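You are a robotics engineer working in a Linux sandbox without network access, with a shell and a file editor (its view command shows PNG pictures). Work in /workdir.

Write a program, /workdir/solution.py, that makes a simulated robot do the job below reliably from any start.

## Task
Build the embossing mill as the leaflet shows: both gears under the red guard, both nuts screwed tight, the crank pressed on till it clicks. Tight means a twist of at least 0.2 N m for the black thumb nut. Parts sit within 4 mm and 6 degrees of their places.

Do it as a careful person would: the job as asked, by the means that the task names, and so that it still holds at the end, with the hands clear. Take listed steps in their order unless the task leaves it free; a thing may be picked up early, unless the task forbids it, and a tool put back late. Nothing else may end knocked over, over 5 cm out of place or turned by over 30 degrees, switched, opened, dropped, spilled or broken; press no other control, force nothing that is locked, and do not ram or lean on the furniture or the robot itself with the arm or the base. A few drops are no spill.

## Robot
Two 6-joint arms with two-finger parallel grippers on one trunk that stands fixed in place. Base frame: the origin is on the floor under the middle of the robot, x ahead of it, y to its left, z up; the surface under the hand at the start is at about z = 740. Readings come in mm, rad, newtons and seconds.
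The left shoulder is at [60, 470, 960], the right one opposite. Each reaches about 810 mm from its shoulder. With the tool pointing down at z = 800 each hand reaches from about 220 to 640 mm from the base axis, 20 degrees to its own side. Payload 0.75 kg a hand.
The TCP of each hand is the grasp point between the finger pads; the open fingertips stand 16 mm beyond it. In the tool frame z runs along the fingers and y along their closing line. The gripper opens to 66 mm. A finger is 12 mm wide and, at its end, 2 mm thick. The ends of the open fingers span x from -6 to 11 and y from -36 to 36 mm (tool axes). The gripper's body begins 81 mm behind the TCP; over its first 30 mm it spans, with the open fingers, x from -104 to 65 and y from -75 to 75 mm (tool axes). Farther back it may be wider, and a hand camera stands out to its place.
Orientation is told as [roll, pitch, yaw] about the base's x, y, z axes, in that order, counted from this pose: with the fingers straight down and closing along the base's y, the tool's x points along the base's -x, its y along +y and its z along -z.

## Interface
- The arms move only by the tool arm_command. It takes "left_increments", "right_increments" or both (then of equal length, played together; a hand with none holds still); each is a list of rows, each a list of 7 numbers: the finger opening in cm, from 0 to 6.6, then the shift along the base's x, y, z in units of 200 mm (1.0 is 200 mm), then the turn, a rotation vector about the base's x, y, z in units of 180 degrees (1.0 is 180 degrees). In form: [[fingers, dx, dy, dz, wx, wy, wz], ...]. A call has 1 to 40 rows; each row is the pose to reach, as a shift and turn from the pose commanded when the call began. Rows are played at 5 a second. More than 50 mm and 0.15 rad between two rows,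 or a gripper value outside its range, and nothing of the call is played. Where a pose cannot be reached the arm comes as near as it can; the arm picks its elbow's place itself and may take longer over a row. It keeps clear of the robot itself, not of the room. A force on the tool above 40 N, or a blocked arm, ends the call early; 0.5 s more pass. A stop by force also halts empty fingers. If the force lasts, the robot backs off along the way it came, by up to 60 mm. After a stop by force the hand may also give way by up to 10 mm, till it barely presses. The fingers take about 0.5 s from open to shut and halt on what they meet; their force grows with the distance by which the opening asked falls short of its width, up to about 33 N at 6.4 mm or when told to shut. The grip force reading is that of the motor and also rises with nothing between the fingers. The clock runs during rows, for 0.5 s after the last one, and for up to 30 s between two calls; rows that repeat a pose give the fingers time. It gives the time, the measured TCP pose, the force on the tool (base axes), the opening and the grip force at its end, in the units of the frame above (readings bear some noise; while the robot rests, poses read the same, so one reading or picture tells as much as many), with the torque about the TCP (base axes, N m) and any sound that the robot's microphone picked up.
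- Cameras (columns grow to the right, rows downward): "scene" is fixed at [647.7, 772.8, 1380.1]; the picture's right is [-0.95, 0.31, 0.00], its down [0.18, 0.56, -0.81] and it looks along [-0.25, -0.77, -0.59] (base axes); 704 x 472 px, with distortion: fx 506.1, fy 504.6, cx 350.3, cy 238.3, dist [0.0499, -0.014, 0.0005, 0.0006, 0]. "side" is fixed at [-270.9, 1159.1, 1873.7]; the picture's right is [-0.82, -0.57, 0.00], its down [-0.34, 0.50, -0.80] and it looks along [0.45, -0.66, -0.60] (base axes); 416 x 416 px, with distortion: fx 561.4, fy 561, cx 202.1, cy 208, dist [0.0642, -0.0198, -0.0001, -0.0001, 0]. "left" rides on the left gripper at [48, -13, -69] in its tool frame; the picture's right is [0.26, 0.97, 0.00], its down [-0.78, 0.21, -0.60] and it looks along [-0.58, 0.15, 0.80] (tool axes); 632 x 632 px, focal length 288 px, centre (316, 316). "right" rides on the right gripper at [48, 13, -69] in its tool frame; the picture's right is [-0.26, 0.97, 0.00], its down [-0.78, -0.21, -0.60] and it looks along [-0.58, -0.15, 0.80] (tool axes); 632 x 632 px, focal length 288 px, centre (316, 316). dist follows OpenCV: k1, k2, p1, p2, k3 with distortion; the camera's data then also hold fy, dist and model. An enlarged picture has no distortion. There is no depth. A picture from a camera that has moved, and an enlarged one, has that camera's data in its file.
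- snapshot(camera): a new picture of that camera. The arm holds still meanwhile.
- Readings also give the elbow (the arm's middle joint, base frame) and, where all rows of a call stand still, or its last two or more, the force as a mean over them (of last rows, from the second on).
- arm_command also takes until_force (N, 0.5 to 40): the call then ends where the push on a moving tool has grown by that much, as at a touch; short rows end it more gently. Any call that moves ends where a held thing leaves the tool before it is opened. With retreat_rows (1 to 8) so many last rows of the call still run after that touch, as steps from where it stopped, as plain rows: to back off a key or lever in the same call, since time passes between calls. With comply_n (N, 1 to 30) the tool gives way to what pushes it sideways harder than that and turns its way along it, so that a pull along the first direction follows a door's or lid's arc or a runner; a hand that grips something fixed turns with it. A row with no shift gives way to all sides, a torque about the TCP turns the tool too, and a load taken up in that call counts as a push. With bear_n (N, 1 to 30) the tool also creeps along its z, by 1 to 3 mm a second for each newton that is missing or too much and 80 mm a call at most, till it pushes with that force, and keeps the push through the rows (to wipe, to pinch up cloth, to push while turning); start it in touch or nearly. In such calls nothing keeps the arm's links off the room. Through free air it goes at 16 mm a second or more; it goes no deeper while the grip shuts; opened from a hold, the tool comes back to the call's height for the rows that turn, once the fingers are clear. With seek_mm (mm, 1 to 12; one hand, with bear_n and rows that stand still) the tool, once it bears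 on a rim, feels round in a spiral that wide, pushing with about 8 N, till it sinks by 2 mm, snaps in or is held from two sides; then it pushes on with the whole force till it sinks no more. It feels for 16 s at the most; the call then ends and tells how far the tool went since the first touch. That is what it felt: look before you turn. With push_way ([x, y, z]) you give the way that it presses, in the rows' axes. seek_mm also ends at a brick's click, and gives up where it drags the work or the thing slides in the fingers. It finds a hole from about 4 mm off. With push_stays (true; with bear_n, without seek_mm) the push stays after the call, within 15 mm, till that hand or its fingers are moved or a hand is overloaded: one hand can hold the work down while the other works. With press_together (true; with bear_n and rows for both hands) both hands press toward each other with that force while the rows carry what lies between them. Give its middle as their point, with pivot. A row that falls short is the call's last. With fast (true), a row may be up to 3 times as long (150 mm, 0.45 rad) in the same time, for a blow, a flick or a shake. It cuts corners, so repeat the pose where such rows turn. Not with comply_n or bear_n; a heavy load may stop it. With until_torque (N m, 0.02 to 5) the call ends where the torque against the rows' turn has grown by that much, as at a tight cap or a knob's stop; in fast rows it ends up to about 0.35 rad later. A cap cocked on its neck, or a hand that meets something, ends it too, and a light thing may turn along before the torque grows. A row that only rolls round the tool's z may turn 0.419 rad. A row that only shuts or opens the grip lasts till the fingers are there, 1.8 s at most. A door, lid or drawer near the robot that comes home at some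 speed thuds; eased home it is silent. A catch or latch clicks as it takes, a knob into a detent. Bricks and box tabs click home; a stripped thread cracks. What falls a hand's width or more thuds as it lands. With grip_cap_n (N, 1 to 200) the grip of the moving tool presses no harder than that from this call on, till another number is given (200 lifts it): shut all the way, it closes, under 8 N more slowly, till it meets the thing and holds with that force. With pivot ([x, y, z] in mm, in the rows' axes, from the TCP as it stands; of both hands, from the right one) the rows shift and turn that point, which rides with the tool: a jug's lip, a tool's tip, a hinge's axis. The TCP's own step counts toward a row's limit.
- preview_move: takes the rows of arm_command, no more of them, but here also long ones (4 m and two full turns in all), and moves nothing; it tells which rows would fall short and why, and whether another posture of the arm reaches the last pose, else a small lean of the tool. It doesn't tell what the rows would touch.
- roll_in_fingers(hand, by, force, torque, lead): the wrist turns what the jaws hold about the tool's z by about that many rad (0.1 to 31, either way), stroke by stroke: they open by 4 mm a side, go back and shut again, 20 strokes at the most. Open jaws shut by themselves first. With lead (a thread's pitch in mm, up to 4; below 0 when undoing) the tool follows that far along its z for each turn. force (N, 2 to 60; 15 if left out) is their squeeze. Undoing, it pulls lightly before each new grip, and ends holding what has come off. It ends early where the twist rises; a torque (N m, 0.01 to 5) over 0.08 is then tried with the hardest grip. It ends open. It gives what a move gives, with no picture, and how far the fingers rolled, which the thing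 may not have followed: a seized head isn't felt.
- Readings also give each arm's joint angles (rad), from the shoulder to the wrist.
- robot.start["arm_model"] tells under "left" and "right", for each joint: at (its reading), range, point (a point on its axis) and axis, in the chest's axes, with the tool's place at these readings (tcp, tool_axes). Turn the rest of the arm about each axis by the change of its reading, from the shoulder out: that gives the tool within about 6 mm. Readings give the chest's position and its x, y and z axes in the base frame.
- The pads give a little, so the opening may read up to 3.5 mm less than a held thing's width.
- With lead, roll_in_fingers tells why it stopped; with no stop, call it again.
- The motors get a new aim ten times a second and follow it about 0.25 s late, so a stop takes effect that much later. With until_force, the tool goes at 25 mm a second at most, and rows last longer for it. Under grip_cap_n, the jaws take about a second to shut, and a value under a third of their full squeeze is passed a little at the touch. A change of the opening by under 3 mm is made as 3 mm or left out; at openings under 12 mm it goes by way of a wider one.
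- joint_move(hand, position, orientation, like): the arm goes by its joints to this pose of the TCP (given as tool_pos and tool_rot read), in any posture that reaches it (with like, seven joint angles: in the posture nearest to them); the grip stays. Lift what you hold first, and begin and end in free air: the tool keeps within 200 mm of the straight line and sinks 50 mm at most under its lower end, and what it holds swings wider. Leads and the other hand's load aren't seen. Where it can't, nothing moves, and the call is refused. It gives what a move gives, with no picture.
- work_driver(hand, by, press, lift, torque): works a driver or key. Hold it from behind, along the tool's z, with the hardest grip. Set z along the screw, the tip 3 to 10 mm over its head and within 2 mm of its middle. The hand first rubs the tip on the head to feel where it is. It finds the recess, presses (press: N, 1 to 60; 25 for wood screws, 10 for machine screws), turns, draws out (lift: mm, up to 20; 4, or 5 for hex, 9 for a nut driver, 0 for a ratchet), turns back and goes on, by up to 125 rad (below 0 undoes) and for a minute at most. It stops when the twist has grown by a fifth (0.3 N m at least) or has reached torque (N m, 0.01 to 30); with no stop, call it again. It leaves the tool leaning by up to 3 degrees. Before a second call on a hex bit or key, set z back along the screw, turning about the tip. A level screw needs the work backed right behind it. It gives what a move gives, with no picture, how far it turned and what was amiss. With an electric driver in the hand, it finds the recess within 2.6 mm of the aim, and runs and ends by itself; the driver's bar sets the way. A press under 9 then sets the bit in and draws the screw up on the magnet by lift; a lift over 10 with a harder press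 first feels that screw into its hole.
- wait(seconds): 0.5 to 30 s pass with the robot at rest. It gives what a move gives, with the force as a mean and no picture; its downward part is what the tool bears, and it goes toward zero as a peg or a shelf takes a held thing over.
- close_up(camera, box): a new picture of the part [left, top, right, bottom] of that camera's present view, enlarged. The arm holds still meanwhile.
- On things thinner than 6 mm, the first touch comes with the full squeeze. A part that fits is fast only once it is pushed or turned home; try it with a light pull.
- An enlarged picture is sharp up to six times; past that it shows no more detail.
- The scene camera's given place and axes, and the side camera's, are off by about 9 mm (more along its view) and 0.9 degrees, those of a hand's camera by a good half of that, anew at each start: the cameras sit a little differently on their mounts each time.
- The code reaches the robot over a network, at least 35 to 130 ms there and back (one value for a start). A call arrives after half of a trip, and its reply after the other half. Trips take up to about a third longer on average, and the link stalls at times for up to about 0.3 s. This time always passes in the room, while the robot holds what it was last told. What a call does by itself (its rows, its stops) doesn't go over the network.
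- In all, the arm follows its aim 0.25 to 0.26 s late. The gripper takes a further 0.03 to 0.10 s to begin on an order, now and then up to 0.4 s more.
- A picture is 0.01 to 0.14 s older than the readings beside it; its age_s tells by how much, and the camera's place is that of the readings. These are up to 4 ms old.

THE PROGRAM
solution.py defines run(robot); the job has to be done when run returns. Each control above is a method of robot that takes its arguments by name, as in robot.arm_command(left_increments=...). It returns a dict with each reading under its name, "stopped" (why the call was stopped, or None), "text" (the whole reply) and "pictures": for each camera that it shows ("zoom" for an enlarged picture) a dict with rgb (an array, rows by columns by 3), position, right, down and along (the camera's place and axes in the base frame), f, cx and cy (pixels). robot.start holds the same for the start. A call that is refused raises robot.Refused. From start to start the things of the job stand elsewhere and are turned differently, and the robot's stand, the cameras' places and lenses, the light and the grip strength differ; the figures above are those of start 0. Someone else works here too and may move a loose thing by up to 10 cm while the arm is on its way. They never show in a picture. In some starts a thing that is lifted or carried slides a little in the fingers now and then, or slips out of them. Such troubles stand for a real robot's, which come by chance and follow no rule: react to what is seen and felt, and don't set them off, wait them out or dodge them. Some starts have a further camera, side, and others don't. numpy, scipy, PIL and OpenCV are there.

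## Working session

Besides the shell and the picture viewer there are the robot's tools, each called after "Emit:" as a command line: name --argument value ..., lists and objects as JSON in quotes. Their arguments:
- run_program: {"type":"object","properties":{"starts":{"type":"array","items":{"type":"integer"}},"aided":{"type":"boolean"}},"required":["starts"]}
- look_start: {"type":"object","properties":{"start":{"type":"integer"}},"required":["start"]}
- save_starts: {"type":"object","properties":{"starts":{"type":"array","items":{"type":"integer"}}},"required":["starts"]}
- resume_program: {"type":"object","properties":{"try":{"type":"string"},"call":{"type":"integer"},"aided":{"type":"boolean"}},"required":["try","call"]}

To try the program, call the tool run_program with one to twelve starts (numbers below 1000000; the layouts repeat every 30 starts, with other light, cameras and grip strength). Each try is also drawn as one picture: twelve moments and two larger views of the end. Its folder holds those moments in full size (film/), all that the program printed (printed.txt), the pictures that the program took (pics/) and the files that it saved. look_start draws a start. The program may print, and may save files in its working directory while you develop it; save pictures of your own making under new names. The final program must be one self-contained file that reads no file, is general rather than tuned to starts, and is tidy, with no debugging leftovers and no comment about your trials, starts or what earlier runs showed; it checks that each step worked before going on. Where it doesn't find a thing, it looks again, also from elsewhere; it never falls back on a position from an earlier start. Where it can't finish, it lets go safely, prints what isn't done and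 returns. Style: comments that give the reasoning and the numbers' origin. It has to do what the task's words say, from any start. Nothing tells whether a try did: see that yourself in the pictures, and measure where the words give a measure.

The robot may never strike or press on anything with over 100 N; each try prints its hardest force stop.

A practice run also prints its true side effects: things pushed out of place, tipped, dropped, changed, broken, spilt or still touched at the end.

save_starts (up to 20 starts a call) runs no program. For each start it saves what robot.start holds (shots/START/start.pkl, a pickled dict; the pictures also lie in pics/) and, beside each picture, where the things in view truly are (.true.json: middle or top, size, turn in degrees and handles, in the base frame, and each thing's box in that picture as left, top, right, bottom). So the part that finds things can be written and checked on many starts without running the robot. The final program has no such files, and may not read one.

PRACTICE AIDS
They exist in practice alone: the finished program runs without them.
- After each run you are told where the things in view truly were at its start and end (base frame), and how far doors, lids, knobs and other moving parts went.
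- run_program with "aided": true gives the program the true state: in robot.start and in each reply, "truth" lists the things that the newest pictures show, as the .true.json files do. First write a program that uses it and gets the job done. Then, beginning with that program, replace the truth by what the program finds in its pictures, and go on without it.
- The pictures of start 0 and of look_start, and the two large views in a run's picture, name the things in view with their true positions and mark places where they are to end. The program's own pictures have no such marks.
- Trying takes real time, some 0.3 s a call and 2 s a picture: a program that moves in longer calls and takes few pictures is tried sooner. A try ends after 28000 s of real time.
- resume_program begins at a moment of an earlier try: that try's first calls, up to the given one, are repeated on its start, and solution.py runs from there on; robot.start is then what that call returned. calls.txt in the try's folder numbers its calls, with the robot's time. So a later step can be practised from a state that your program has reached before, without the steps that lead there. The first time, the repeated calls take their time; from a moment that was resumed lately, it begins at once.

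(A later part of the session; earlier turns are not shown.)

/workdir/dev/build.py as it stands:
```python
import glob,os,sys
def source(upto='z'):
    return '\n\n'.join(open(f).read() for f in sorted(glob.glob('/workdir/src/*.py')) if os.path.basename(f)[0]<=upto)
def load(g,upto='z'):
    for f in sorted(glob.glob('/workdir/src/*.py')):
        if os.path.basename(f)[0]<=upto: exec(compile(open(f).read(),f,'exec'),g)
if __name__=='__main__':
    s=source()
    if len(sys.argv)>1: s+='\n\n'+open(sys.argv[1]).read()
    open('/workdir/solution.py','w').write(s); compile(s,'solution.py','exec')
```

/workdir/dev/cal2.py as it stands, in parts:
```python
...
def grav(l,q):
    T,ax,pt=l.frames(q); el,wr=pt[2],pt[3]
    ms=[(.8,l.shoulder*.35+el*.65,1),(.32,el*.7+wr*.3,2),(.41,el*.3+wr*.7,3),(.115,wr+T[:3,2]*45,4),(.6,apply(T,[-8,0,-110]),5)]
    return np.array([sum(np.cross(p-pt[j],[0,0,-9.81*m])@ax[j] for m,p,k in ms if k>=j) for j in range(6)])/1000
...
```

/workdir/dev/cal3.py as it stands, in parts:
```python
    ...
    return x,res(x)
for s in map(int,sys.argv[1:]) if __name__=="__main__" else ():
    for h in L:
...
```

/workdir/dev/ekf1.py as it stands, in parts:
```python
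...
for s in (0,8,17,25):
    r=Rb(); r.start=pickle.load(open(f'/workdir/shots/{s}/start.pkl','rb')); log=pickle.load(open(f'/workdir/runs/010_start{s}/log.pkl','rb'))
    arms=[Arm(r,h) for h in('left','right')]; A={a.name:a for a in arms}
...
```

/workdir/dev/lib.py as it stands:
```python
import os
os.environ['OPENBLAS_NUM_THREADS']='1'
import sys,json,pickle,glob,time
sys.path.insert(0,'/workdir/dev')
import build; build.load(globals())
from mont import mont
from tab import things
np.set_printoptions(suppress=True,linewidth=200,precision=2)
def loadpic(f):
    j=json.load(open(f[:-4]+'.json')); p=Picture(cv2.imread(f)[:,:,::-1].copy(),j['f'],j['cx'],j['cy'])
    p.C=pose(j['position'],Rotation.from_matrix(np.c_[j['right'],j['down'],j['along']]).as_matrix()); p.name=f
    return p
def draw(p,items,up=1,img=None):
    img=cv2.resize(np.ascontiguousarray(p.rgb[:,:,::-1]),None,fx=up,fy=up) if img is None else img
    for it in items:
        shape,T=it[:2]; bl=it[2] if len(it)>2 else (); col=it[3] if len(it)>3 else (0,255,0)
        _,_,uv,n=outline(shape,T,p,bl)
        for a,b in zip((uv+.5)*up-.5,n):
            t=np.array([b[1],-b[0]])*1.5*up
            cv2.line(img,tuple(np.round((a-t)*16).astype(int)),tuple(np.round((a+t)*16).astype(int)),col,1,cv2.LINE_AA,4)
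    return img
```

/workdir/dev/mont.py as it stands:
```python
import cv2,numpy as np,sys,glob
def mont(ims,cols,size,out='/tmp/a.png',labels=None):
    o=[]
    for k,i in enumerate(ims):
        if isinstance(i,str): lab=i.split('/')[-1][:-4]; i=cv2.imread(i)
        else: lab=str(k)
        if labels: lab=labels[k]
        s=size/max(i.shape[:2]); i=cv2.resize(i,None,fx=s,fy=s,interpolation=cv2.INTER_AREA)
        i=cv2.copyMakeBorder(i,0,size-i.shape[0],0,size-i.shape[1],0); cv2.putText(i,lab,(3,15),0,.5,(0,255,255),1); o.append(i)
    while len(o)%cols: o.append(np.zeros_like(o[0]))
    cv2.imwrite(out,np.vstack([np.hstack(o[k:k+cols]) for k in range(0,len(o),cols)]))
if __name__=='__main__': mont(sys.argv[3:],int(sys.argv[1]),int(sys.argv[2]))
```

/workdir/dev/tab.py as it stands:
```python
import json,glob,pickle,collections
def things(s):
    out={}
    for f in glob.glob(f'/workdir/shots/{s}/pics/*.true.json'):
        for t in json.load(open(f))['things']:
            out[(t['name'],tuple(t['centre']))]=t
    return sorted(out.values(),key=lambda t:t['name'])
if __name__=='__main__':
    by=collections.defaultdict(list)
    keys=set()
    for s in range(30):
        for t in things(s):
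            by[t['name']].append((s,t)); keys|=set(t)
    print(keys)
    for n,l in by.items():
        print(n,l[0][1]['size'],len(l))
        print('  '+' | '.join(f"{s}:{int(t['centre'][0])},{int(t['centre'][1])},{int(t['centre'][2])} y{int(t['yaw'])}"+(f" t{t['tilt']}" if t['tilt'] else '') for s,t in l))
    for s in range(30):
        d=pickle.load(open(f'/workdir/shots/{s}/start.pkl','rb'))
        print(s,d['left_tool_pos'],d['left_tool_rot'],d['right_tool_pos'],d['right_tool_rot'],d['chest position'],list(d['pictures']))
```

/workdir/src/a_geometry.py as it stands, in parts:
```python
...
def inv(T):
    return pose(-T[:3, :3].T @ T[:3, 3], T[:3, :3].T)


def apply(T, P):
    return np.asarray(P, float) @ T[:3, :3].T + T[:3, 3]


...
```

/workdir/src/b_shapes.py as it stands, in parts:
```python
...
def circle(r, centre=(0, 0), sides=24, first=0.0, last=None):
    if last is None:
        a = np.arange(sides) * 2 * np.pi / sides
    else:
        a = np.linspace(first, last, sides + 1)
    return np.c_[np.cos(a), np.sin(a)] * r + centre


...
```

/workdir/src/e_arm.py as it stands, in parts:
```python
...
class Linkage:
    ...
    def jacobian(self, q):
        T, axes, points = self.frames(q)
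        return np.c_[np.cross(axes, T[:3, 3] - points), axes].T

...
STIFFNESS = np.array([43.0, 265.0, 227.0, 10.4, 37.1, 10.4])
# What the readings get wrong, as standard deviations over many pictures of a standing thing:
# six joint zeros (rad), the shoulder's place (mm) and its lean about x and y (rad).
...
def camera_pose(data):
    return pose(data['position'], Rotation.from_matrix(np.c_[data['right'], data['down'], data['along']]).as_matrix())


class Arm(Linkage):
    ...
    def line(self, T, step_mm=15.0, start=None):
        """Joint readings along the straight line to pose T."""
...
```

```bash
cd /workdir && grep -v "^right_\|^left_\|^chest" runs/012_start8/log.txt | cut -c1-210; grep -v "^right_\|^left_\|^chest" runs/012_start50/log.txt | cut -c1-210
```

```text
left base 0.72 2 [416.   13.6  57.2]
   err [ 7.8  7.2 -0.5 -4.7  4.2 10.1]
left base 0.75 5 [416.   13.   56.6]
   err [ 0.9  0.   1.  -2.2 -1.8  3.4]
left base 0.38 None [416.   13.   56.6]
   err [ 0.9  3.3 -1.9 -0.2  0.9 -2.8]
left base 0.64 2 [415.5  12.9  56.4]
   err [-0.5 -6.9 10.9 -0.2 -4.3 -3.2]
left 1 0.0
left base 0.69 18 [415.2  13.1  56.5]
at [ 1.  -0.8  1.7 -0.1 -0.2 -0.2]
gap 48.4 6.1
left joints allow a turn about the tool's z of: [1.745, -4.363]
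([406.0, 3.0, 798.0], 56.0, 0)
pull 0 moved [-2.7  1.1  0.3] [ 0.  -1.3  0.5] lead [-1.4 -1.4 17.8] [-0.1 -0.9 -0.4] F [33.5 -0.3 -0.8] 48.7 
pull 1 moved [-12.8   3.3  -0.4] [-0.  -1.4  1.8] lead [-1.4 -3.5 18.5] [-0.1 -0.8 -1.7] F [36.7  1.6  0.2] 49.0 
pull 2 moved [-22.4   3.7   0.2] [-0.  -1.4  2. ] lead [-1.7 -4.  17.9] [-0.1 -0.8 -1.9] F [34.8  1.7  0.1] 49.3 
pull 3 moved [-33.    5.   -0.5] [ 0.1 -1.3  2. ] lead [-1.2 -5.3 18.7] [-0.3 -0.9 -2. ] F [31.5  3.7 -0.1] 49.6 
pull 4 moved [-42.6   6.1   0.3] [ 0.1 -1.2  2. ] lead [-1.5 -6.4 17.8] [-0.3 -1.  -2. ] F [31.8  4.3 -0.5] 49.9 
pull 5 moved [-53.1   7.    0.2] [ 0.1 -1.1  1.8] lead [-1.1 -7.2 17.9] [-0.3 -1.1 -1.8] F [31.3  3.7  0.3] 49.9 
pull 6 moved [-63.5   6.6   0.4] [ 0.1 -1.1  2.3] lead [-0.7 -6.9 17.7] [-0.3 -1.1 -2.4] F [33.6  2.4 -1.8] 49.0 
pull 7 moved [-72.4   5.7   0.8] [-0.1 -1.3  2.7] lead [-1.8 -6.1 17.3] [-0.1 -0.9 -2.8] F [31.7  2.1 -3.1] 49.0 
pull 8 moved [-84.2   6.7   1.1] [ 0.1 -1.3  0.6] lead [-0. -7. 17.] [-0.3 -0.9 -0.8] F [28.1  3.3 -2.6] 47.0 
([367.0, 55.0, 798.0], 78.0, 0)
relax ([367.0, 55.0, 798.0], 78.0, 0)
tan 0 moved [0.  0.8 0. ] [ 0.5  0.  -0.2] lead [  6.1 -10.6  14.7] [-0.6 -1.7  0.5] F [ 0.4  5.7 -0.2] 46.7 
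tan 1 moved [0.1 0.4 0.1] [ 1.1  0.  -0.2] lead [  6.1 -20.2  14.7] [-1.2 -1.8  0.5] F [-1.6 11.  -0.2] 46.7 
tan 2 moved [-0.5 -2.9  1.1] [1.6 0.1 0.4] lead [  6.7 -27.   13.7] [-1.8 -1.9 -0.1] F [-9.6 13.1 -0.1] 46.7 
tan 3 moved [-1.2 -9.5  1.1] [1.8 0.3 1.7] lead [  7.5 -30.5  13.7] [-2.  -2.1 -1.4] F [-13.9  14.6  -0.2] 46.7 
tan 4 moved [ -1.7 -21.6   1.6] [1.8 0.4 2. ] lead [  7.9 -28.7  13.1] [-2.  -2.3 -1.7] F [-17.1  15.1  -0.3] 45.8 
tan 5 moved [ -1.9 -26.9   1.9] [1.9 0.4 2.5] lead [  8.2 -33.5  12.9] [-2.2 -2.3 -2.2] F [-19.7  16.8   0.1] 45.5 
tan 6 moved [ -1.8 -50.9   2. ] [1.5 0.2 1. ] lead [  8.2 -19.8  12.9] [-1.9 -2.1 -0.7] F [-17.5  12.   -0.3] 39.4 
tan 7 moved [  2.6 -66.8   5.6] [ 0.9 -0.9 -0.9] lead [  3.8 -14.1   9.4] [-1.3 -1.   1.3] F [-13.9   9.8  -3. ] 17.4 
tan 8 moved [  2.  -68.7   5.9] [ 0.9 -0.4 -0.3] lead [  4.4 -22.2   9. ] [-1.3 -1.5  0.7] F [-20.5  15.2   0. ] 17.4 
tan 9 moved [  0.2 -71.9   5.2] [1.1 0.1 0.3] lead [  6.2 -29.1   9.7] [-1.6 -2.   0.1] F [-23.4  20.    3.3] 17.4 
tan 10 moved [  0.1 -81.4   5.1] [1.3 0.2 2.1] lead [  6.3 -29.8   9.8] [-1.9 -2.2 -1.8] F [-19.1  19.1   4.4] 17.4 
tan 11 moved [  1.9 -89.    5.3] [1.5 0.  2.8] lead [  4.5 -32.3   9.6] [-2.1 -2.  -2.5] F [-20.5  19.8   3.9] 17.4 
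([317.0, -7.0, 798.0], 109.0, 0)
relax ([317.0, -7.0, 798.0], 109.0, 0)
turn 0 moved [ 0.6 -0.1  0.5] [-0.1 -0.3  0.6] lead [ 5.7 -1.4 14.2] [-0.3 -1.7  3.5] F [ 1.2  1.3 -3.4] 17.4 
turn 1 moved [-0.8  1.8 -0.1] [-0.  -0.1  5.1] lead [ 7.1 -3.3 14.6] [-0.4 -2.   3. ] F [-6.1  4.8  2.8] 17.1 
turn 2 moved [-2.3  3.7 -0. ] [0.5 0.2 9.4] lead [ 8.6 -5.2 14.5] [-0.9 -2.3  2.7] F [1.9 3.2 3.7] 14.8 
turn 3 moved [-3.5  4.6  0. ] [ 0.7  0.4 12.8] lead [ 9.8 -6.1 14.5] [-1.1 -2.6  3.3] F [-11.4   6.9   3.4] 14.5 
turn 4 moved [-4.4  5.8  1. ] [ 0.8  0.5 16.2] lead [10.7 -7.3 13.5] [-1.1 -2.9  3.9] F [-12.1   6.8   5.8] 13.3 
turn 5 moved [-6.9  6.5  0.5] [ 1.   0.9 19.5] lead [13.2 -7.9 13.8] [-1.2 -3.4  4.6] F [-14.8   8.2   7.8] 12.2 
turn 6 moved [-7.   5.6  0.5] [ 0.8  0.9 23.5] lead [13.3 -7.  13.9] [-0.9 -3.4  4.6] F [-21.1   7.1   6.3] 11.0 
turn 7 moved [-8.9  6.6  0.5] [ 0.9  1.3 27.2] lead [0. 0. 0.] [0. 0. 0.] F [0.  0.5 4. ] 9.3 stopped in row 2 (left hand): the force on the tool passed its limit at 40 N (the readings are from after the stop);
([318.0, -10.0, 798.0], 110.0, 0)
relax ([318.0, -10.0, 798.0], 110.0, 0)
right base 0.82 1 [ 451.6 -121.9 -106.2]
   err [-0.8  2.2  3.8  2.   0.9 -5.7]
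right base 0.78 1 [ 452.3 -122.3 -106.6]
   err [ 0.2 -1.2  0.7 -4.5 -1.9  5.9]
right base 0.8 6 [ 453.  -122.1 -106.7]
   err [ 0.2 -1.3 -0.2 -1.7 -0.6  1.8]
right base 0.76 6 [ 453.1 -122.5 -106.8]
   err [ 0.5  0.5 -1.1 -1.2  3.2  3. ]
right 1 0.0
right base 0.73 3 [ 453.3 -122.7 -106.9]
at [-1.  -0.3  0.8 -0.1  0.2  0.2]
gap 48.4  48.4
right joints allow a turn about the tool's z of: [3.665, -2.443]
([452.0, -113.0, 798.0], -107.0, 0)
diag 0 moved [-1.8 -0.7 -1.1] [-0.3 -1.1 -0.5] lead [-1.7 10.4 14.1] [ 0.3 -0.7  0.4] F [26.9 -5.9 -1.1] 48.4 
diag 1 moved [-10.8   3.7  -0.4] [-0.6 -1.3 -2.5] lead [-2.6 16.1 13.6] [ 0.6 -0.6  2.4] F [27.8 -9.4  0.1] 48.7 
diag 2 moved [-21.3   9.4  -0.2] [-0.8 -1.1 -3.3] lead [-2.  20.5 13.3] [ 0.8 -0.8  3.2] F [ 25.9 -10.5  -0.2] 49.3 
diag 3 moved [-31.7  16.3  -0.1] [-1.  -0.9 -3.5] lead [-1.6 23.8 13.2] [ 1.1 -1.1  3.4] F [ 22.8 -12.9  -0.8] 49.6 
diag 4 moved [-42.6  24.1  -0.8] [-1.2 -0.6 -3.2] lead [-0.7 26.1 13.9] [ 1.3 -1.3  3.1] F [ 20.6 -15.5  -1. ] 49.9 
diag 5 moved [-52.4  33.9  -0.8] [-1.3 -0.6 -3.1] lead [-0.8 26.5 13.9] [ 1.4 -1.4  3. ] F [ 20.8 -16.1   0.7] 49.9 
diag 6 moved [-61.6  44.5  -1. ] [-1.2 -0.8 -4.1] lead [-1.5 26.1 14.1] [ 1.4 -1.2  4.1] F [ 14.3 -15.3  -3.1] 49.0 
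diag 7 moved [-73.5  56.8  -1.2] [-1.4 -0.3 -1.6] lead [ 0.4 24.  14.4] [ 1.6 -1.7  1.5] F [ 16.8 -13.4   0.1] 46.5 
diag 8 moved [-82.2  68.9  -0.7] [-1.4 -0.6 -0.5] lead [-0.8 22.1 13.9] [ 1.8 -1.4  0.5] F [ 17.6 -13.2   0.2] 43.7 
diag 9 moved [-92.7  81.7  -0.7] [-1.6 -0.7 -0.9] lead [-0.3 19.6 14. ] [ 2.  -1.3  0.9] F [18.4 -7.3 -2.5] 39.7 
diag 10 moved [-102.5   94.4    0.9] [-0.9 -0.7 -0.7] lead [-0.5 17.1 12.4] [ 1.3 -1.3  0.7] F [14.2 -8.8  0.2] 16.4 
diag 11 moved [-110.8  102.3    0.6] [-0.8 -0.6 -1.1] lead [-2.2 19.4 12.7] [ 1.3 -1.4  1.1] F [ 18.8 -10.   -0.8] 15.2 
([331.0, -104.0, 798.0], -154.0, 0)
relax ([331.0, -104.0, 798.0], -154.0, 0)
turnpush 0 moved [-0.4  0.7 -0.1] [-0.1  0.4 -3.6] lead [11.5  0.7  9.8] [ 0.5 -1.9 -0.5] F [-16.   -2.8  -0.2] 15.2 
turnpush 1 moved [0.  0.7 0.6] [-0.5  1.6 -5.8] lead [17.2  0.7  9.1] [ 0.7 -3.1 -2.4] F [-34.8  -7.5   5.9] 14.9 
turnpush 2 moved [5.4 3.9 0.7] [-0.3  1.6 -8.2] lead [17.7 -2.6  9. ] [ 0.4 -3.1 -3.9] F [-31.5  -5.1   4.9] 14.6 
turnpush 3 moved [12.9  7.2  0.8] [ -0.1   1.1 -12.1] lead [16.2 -5.9  8.9] [ 0.2 -2.7 -4.1] F [-31.6  -3.    4. ] 14.6 
turnpush 4 moved [17.8  9.4  0.9] [ -0.2   1.2 -15.8] lead [17.3 -8.1  8.8] [ 0.2 -2.8 -4.4] F [-32.1  -1.3   5.2] 13.9 
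turnpush 5 moved [22.4 10.9  1.1] [ -0.2   1.2 -19.7] lead [18.7 -9.6  8.6] [ 0.1 -2.8 -4.6] F [-29.8   0.3   6.6] 13.0 
turnpush 6 moved [29.3 12.7  1.5] [ -0.    1.3 -23.7] lead [ 17.8 -11.4   8.1] [-0.1 -3.  -4.5] F [-34.9   1.1   6.5] 12.4 
turnpush 7 moved [35.3 13.8  2.1] [ -0.2   1.3 -28.1] lead [ 17.8 -12.6   7.6] [-0.  -3.  -4.2] F [-32.2   1.6   7.1] 11.2 
turnpush 8 moved [40.9 15.2  2.5] [  0.    1.3 -35. ] lead [ 18.2 -14.    7.1] [-0.3 -3.  -1.3] F [-34.4   1.8   7.6] 9.0 
turnpush 9 moved [47.6 12.5  2.5] [  0.2   1.3 -39.3] lead [ 17.5 -11.4   7.1] [-0.6 -2.8 -1. ] F [-35.6   1.5   9.2] 7.8 
turnpush 10 moved [53.6 11.8  2.4] [ -0.3   1.3 -42.4] lead [ 17.4 -10.7   7.2] [-0.2 -3.1 -2. ] F [-34.    0.7   8.2] 7.8 
turnpush 11 moved [56.7 12.6  2.6] [ -0.3   1.2 -43.8] lead [0. 0. 0.] [0. 0. 0.] F [6.6 2.9 1.4] 7.8 stopped in row 2 (right hand): the force on the tool passed its limit at 40 N (the readings are from after t
([384.0, -65.0, 798.0], -162.0, 0)
relax ([384.0, -65.0, 798.0], -162.0, 0)
```

```bash
cd /workdir/dev && cat > ortho.py <<'E'
from lib import *
def ortho(d,z=740,res=4.,x=(100,950),y=(-600,650)):
    X,Y=np.meshgrid(np.arange(x[1],x[0],-res),np.arange(y[1],y[0],-res),indexing='ij'); C=camera_pose(d)
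    P=apply(inv(C),np.stack([X,Y,0*X+z],-1).reshape(-1,3)); K=np.array([[d['f'],0,d['cx']],[0,d.get('fy',d['f']),d['cy']],[0,0,1]])
    uv=cv2.projectPoints(P,np.zeros(3),np.zeros(3),K,np.array(d.get('dist',[0]*5),float))[0].reshape(*X.shape,2).astype(np.float32)-.5
    im=cv2.remap(d['rgb'][:,:,::-1].copy(),uv,None,cv2.INTER_LINEAR)
    px=lambda a,b:(int((y[1]-b)/res),int((x[1]-a)/res))
    for a in range(200,900,100): cv2.line(im,px(a,y[0]),px(a,y[0]+40),(0,255,0),1); cv2.line(im,px(a,-10),px(a,10),(0,255,0),1)
    cv2.line(im,px(200,y[0]),px(200,y[1]),(0,255,0),1)
    for s in(1,-1): cv2.circle(im,px(60,s*470),int(540/res),(255,255,0),1)
    return im
if __name__=='__main__':
    ims=[]
    for s in range(30):
        im=ortho(pickle.load(open(f'/workdir/shots/{s}/start.pkl','rb'))['pictures']['scene']); cv2.putText(im,str(s),(3,15),0,.5,(0,255,255),1); ims.append(im)
    cv2.imwrite('/tmp/a.png',np.vstack([np.hstack(ims[k:k+6]) for k in range(0,30,6)]))
E
python3 ortho.py
```

```text
(no output)
```

View /tmp/a.png

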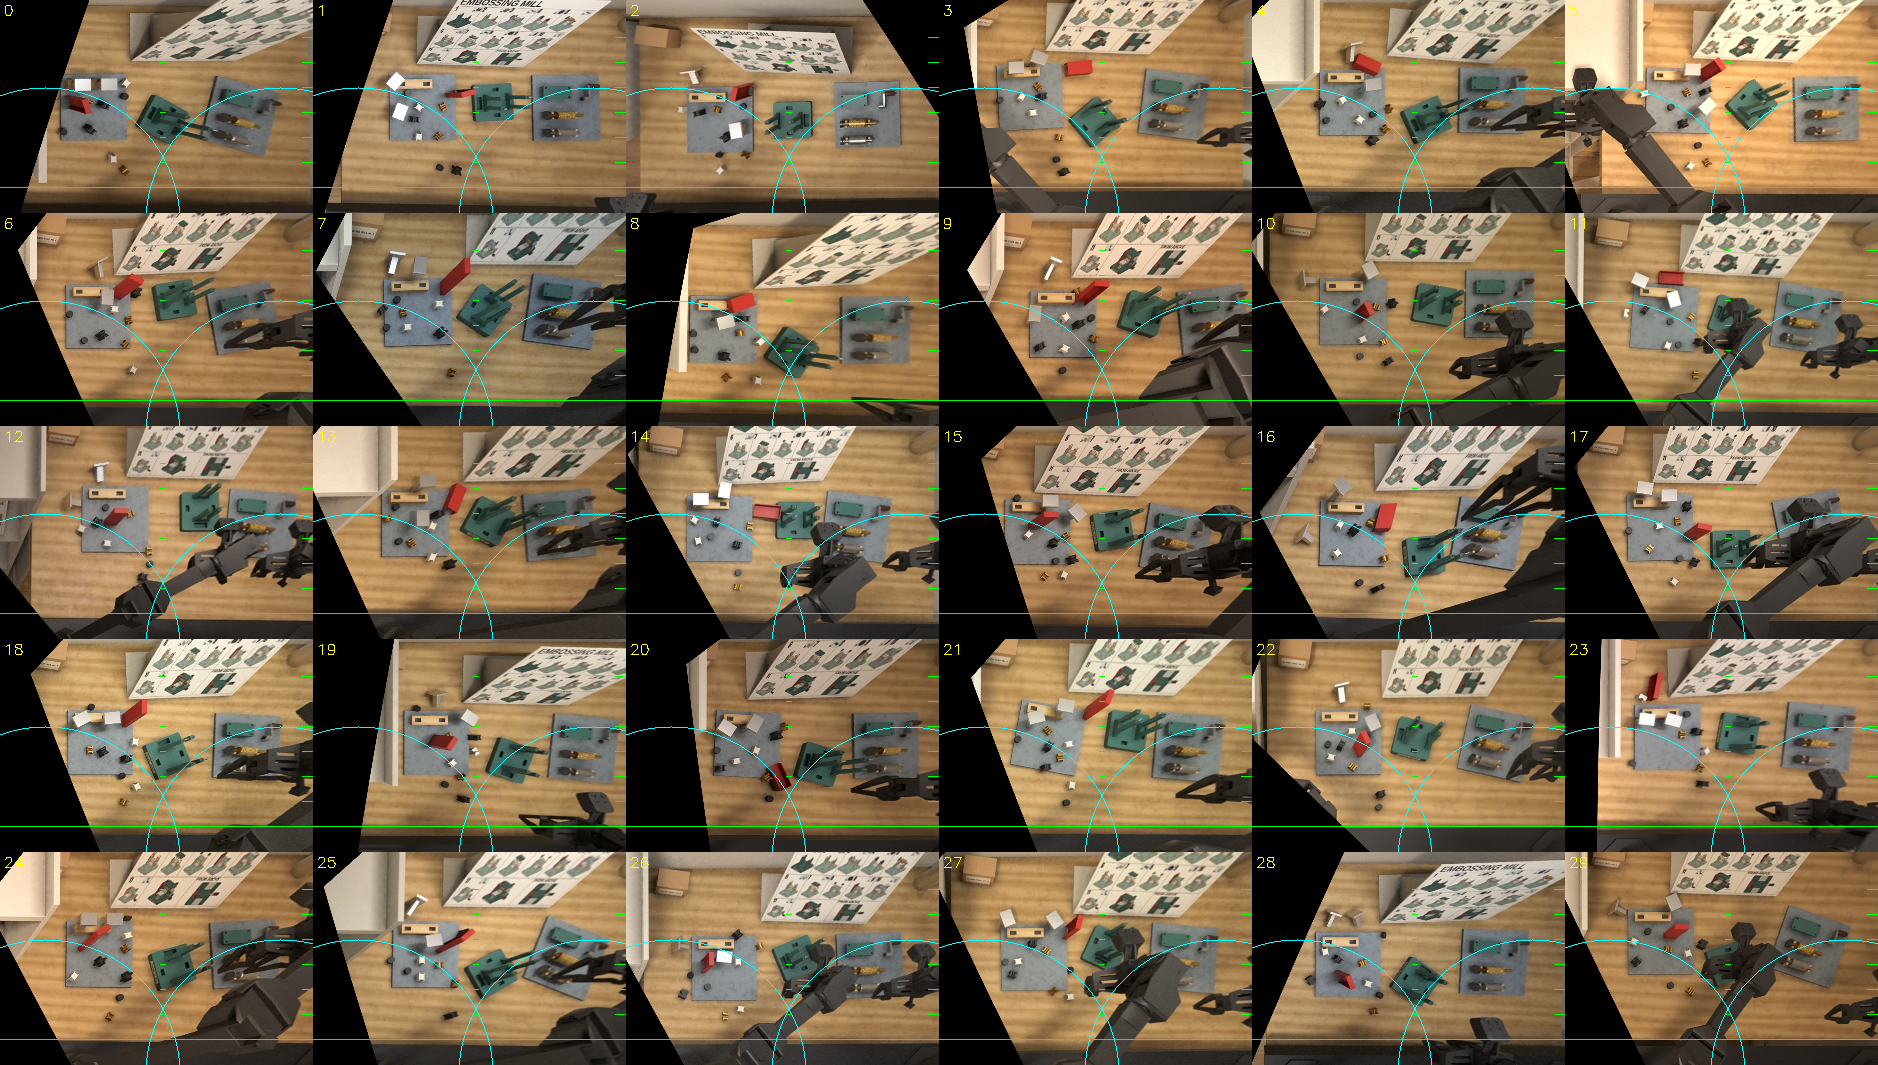

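```bash
cd /workdir && ls shots/*/pics/000_side.png | wc -l; python3 dev/mont.py 4 416 $(ls shots/*/pics/000_side.png | head -8) 
```

```text
30
```

View /tmp/a.png

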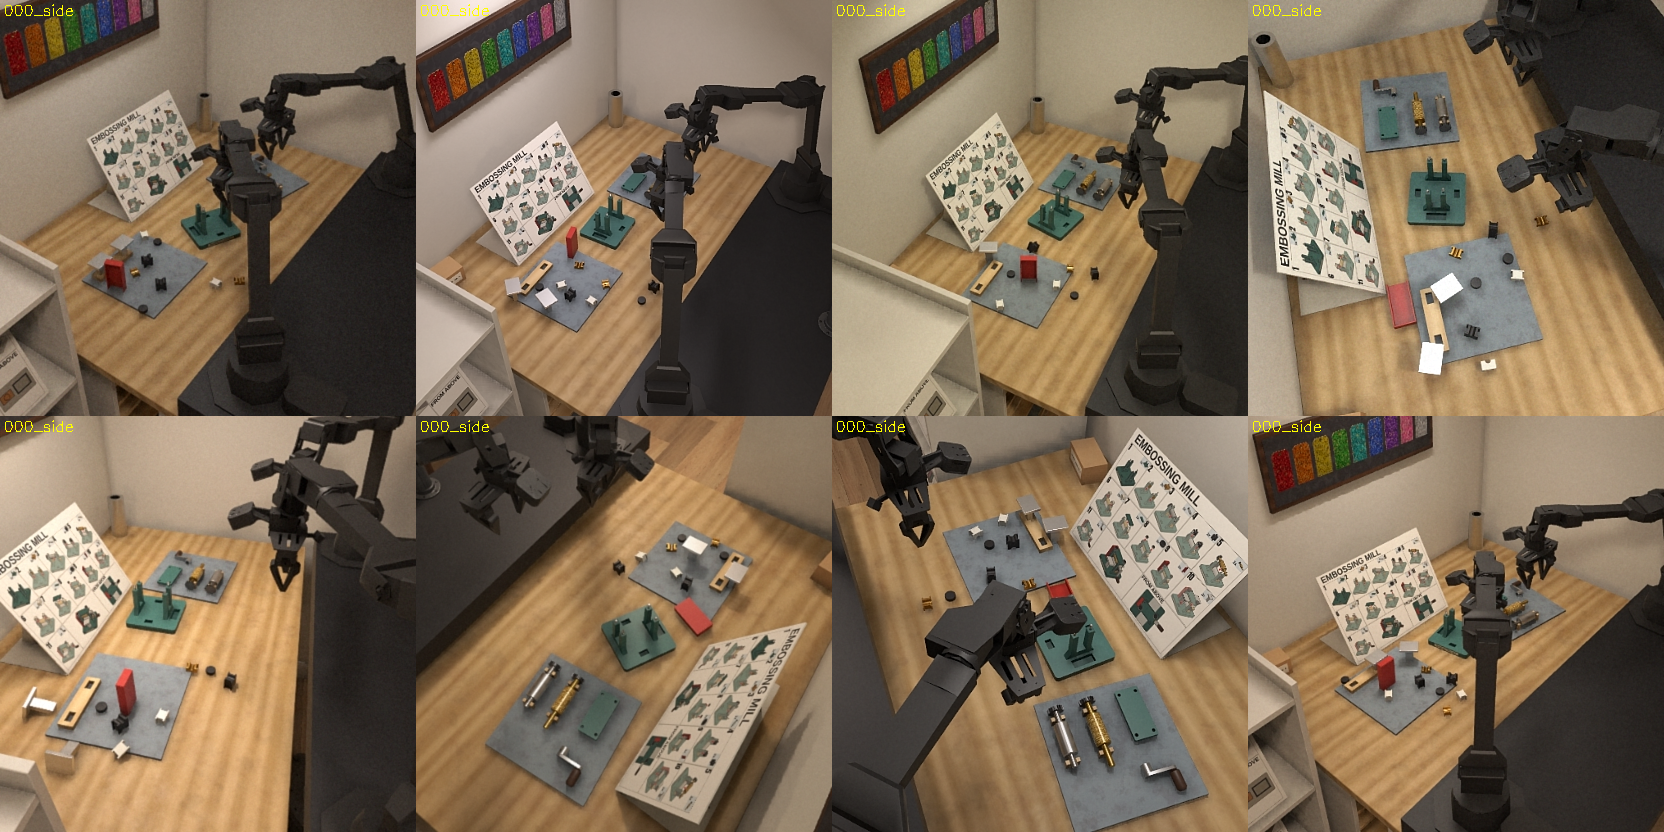

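```bash
cd /workdir/dev && cat > cal8.py <<'E'
from cal2 import *
for s in(8,0,17,25):
    log=pickle.load(open(f'/workdir/runs/010_start{s}/log.pkl','rb'))
    for h in L:
        D=[d for d in log if d['h']==h]; l=L[h]
        tau=np.array([l.jacobian(d['q']).T@np.r_[np.array(d['f'])/1000,d['t']] for d in D]); e=np.array([d['q']-d['c'] for d in D]); G=np.array([grav(l,d['q']) for d in D])
        out=[]
        for j in range(6):
            m=np.abs(e[:,j]-np.median(e[:,j]))<.05
            A=np.c_[tau[:,j],G[:,j],np.ones(len(D))][m]; x=np.linalg.lstsq(A,e[m,j],rcond=None)[0]; r=e[m,j]-A@x
            out.append(f'K{1/x[0]:.0f} g{x[1]*1000:.1f} c{x[2]*1000:.1f} r{r.std()*1000:.1f} t{tau[m,j].std():.2f}')
        print(s,h[0],' | '.join(out))
E
python3 cal8.py; grep -h "" ../runs/012_start38/log.txt | grep diag | cut -c1-170 | head -12
```

```text
8 l K4076 g0.0 c0.5 r3.0 t0.77 | K331 g1.5 c11.1 r17.4 t1.55 | K596 g1.3 c2.1 r5.5 t3.21 | K224 g15.2 c-1.0 r3.5 t0.26 | K-2966 g13.9 c-0.7 r5.4 t2.27 | K29 g-2.9 c-0.1 r4.8 t0.04
8 r K1677 g0.0 c0.3 r2.6 t1.15 | K238 g-1.7 c33.9 r19.4 t1.87 | K664 g3.9 c-7.3 r5.4 t3.63 | K1046 g16.6 c0.1 r3.7 t0.36 | K4347 g16.2 c-0.4 r5.8 t2.78 | K37 g-21.5 c-0.3 r4.6 t0.04
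0 l K2371 g0.0 c-0.6 r2.8 t1.10 | K536 g1.4 c14.0 r17.4 t1.62 | K583 g-3.0 c14.9 r4.6 t3.76 | K-683 g18.9 c-0.2 r3.3 t0.38 | K3128 g21.4 c-0.8 r5.3 t2.70 | K18 g80.4 c-1.7 r4.4 t0.04
0 r K1093 g0.0 c0.6 r3.3 t1.16 | K421 g0.7 c16.8 r18.3 t1.66 | K492 g-4.9 c20.6 r5.7 t3.64 | K674 g15.9 c-0.5 r3.6 t0.37 | K-1466 g3.6 c1.2 r4.8 t2.57 | K59 g21.1 c-1.1 r4.0 t0.05
17 l K1385 g0.0 c-0.1 r2.6 t1.06 | K293 g-0.2 c20.5 r18.6 t1.71 | K561 g6.2 c-13.0 r5.2 t3.55 | K247 g14.0 c-0.2 r4.5 t0.30 | K5952 g30.7 c-3.7 r5.1 t2.63 | K-332 g60.4 c-0.9 r4.1 t0.05
17 r K1652 g0.0 c-0.1 r3.2 t1.18 | K257 g0.9 c14.3 r17.2 t1.82 | K492 g3.5 c-5.9 r4.4 t3.45 | K8497 g18.2 c0.0 r5.1 t0.40 | K-2781 g6.4 c-0.3 r4.9 t2.50 | K38 g53.5 c-0.1 r5.1 t0.06
25 l K1046 g0.0 c-0.2 r3.5 t1.25 | K270 g1.8 c11.4 r19.4 t1.69 | K615 g6.3 c-15.4 r7.8 t3.72 | K570 g11.9 c0.8 r3.7 t0.39 | K48288 g3.7 c1.0 r5.9 t2.58 | K43 g3.1 c-1.6 r5.1 t0.06
25 r K1404 g0.0 c0.0 r3.4 t1.12 | K234 g0.3 c17.1 r19.1 t1.78 | K578 g4.9 c-9.6 r6.9 t3.73 | K986 g14.9 c-0.1 r4.3 t0.34 | K5805 g5.9 c-0.1 r5.7 t2.70 | K73 g29.2 c-0.3 r5.8 t0.05
diag 0 moved [-2.5 -0.2 -0.3] [ 0.3 -1.7  0.3] lead [-1.  -9.3 16.2] [-0.3 -0.6 -0.3] F [35.5  4.1  0.7] 48.6 
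diag 1 moved [-11.9  -0.6  -0.1] [ 0.6 -1.8  2.3] lead [ -1.8 -18.9  16.1] [-0.7 -0.5 -2.4] F [36.5  7.1  0.1] 48.8 
diag 2 moved [-22.6  -3.3  -0.3] [ 0.9 -1.6  3.5] lead [ -1.2 -26.2  16.3] [-1.  -0.7 -3.6] F [35.1 10.1  0.1] 48.8 
diag 3 moved [-32.3  -8.6  -1. ] [ 1.2 -1.4  4.1] lead [ -1.5 -31.   16.9] [-1.4 -1.  -4.2] F [32.6 12.7 -0.2] 49.0 
diag 4 moved [-41.9 -16.2  -0.5] [ 1.4 -1.5  4.2] lead [ -2.1 -33.5  16.4] [-1.6 -0.9 -4.4] F [30.6 14.3 -0.3] 49.4 
diag 5 moved [-51.  -26.5   0. ] [ 1.4 -1.5  3.8] lead [ -3.  -33.3  15.8] [-1.7 -0.9 -4. ] F [30.1 13.  -0.1] 49.4 
diag 6 moved [-62.5 -38.1  -0.8] [ 1.4 -1.2  3.3] lead [ -1.6 -31.8  16.5] [-1.7 -1.2 -3.6] F [27.4 13.4 -0.2] 49.8 
diag 7 moved [-71.9 -48.9  -0.6] [ 1.4 -1.1  2.9] lead [ -2.4 -31.1  16.2] [-1.8 -1.3 -3.1] F [24.9 13.7  0.4] 49.9 
diag 8 moved [-81.1 -59.4  -0.9] [ 1.4 -1.2  2.7] lead [ -3.2 -30.7  16.5] [-1.8 -1.2 -3. ] F [26.2 13.5 -0.2] 50.2 
diag 9 moved [-91.3 -69.8  -0.9] [ 1.4 -1.   2.2] lead [ -3.1 -30.4  16.4] [-1.8 -1.4 -2.5] F [24.6 12.7  0.4] 50.4 
diag 10 moved [-100.9  -80.4   -1.4] [ 1.3 -1.   1.8] lead [ -3.7 -29.9  16.9] [-1.9 -1.4 -2.1] F [25.9 11.5  0.4] 50.4 
diag 11 moved [-111.   -92.1   -1.3] [ 1.  -1.2  2.3] lead [ -3.6 -28.3  16.7] [-1.7 -1.2 -2.5] F [24.9 11.7  0. ] 48.6 
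```

```bash
cd /workdir
sed -i 's/^STIFFNESS = .*/STIFFNESS = np.array([170.0, 300.0, 500.0, 100.0, 300.0, 30.0])/' src/e_arm.py
python3 dev/mont.py 5 380 $(ls runs/008_start20/pics/*zoom.png | head -10) $(ls runs/008_start2/pics/*zoom.png | head -15 | tail -10)
```

```text
(no output)
```

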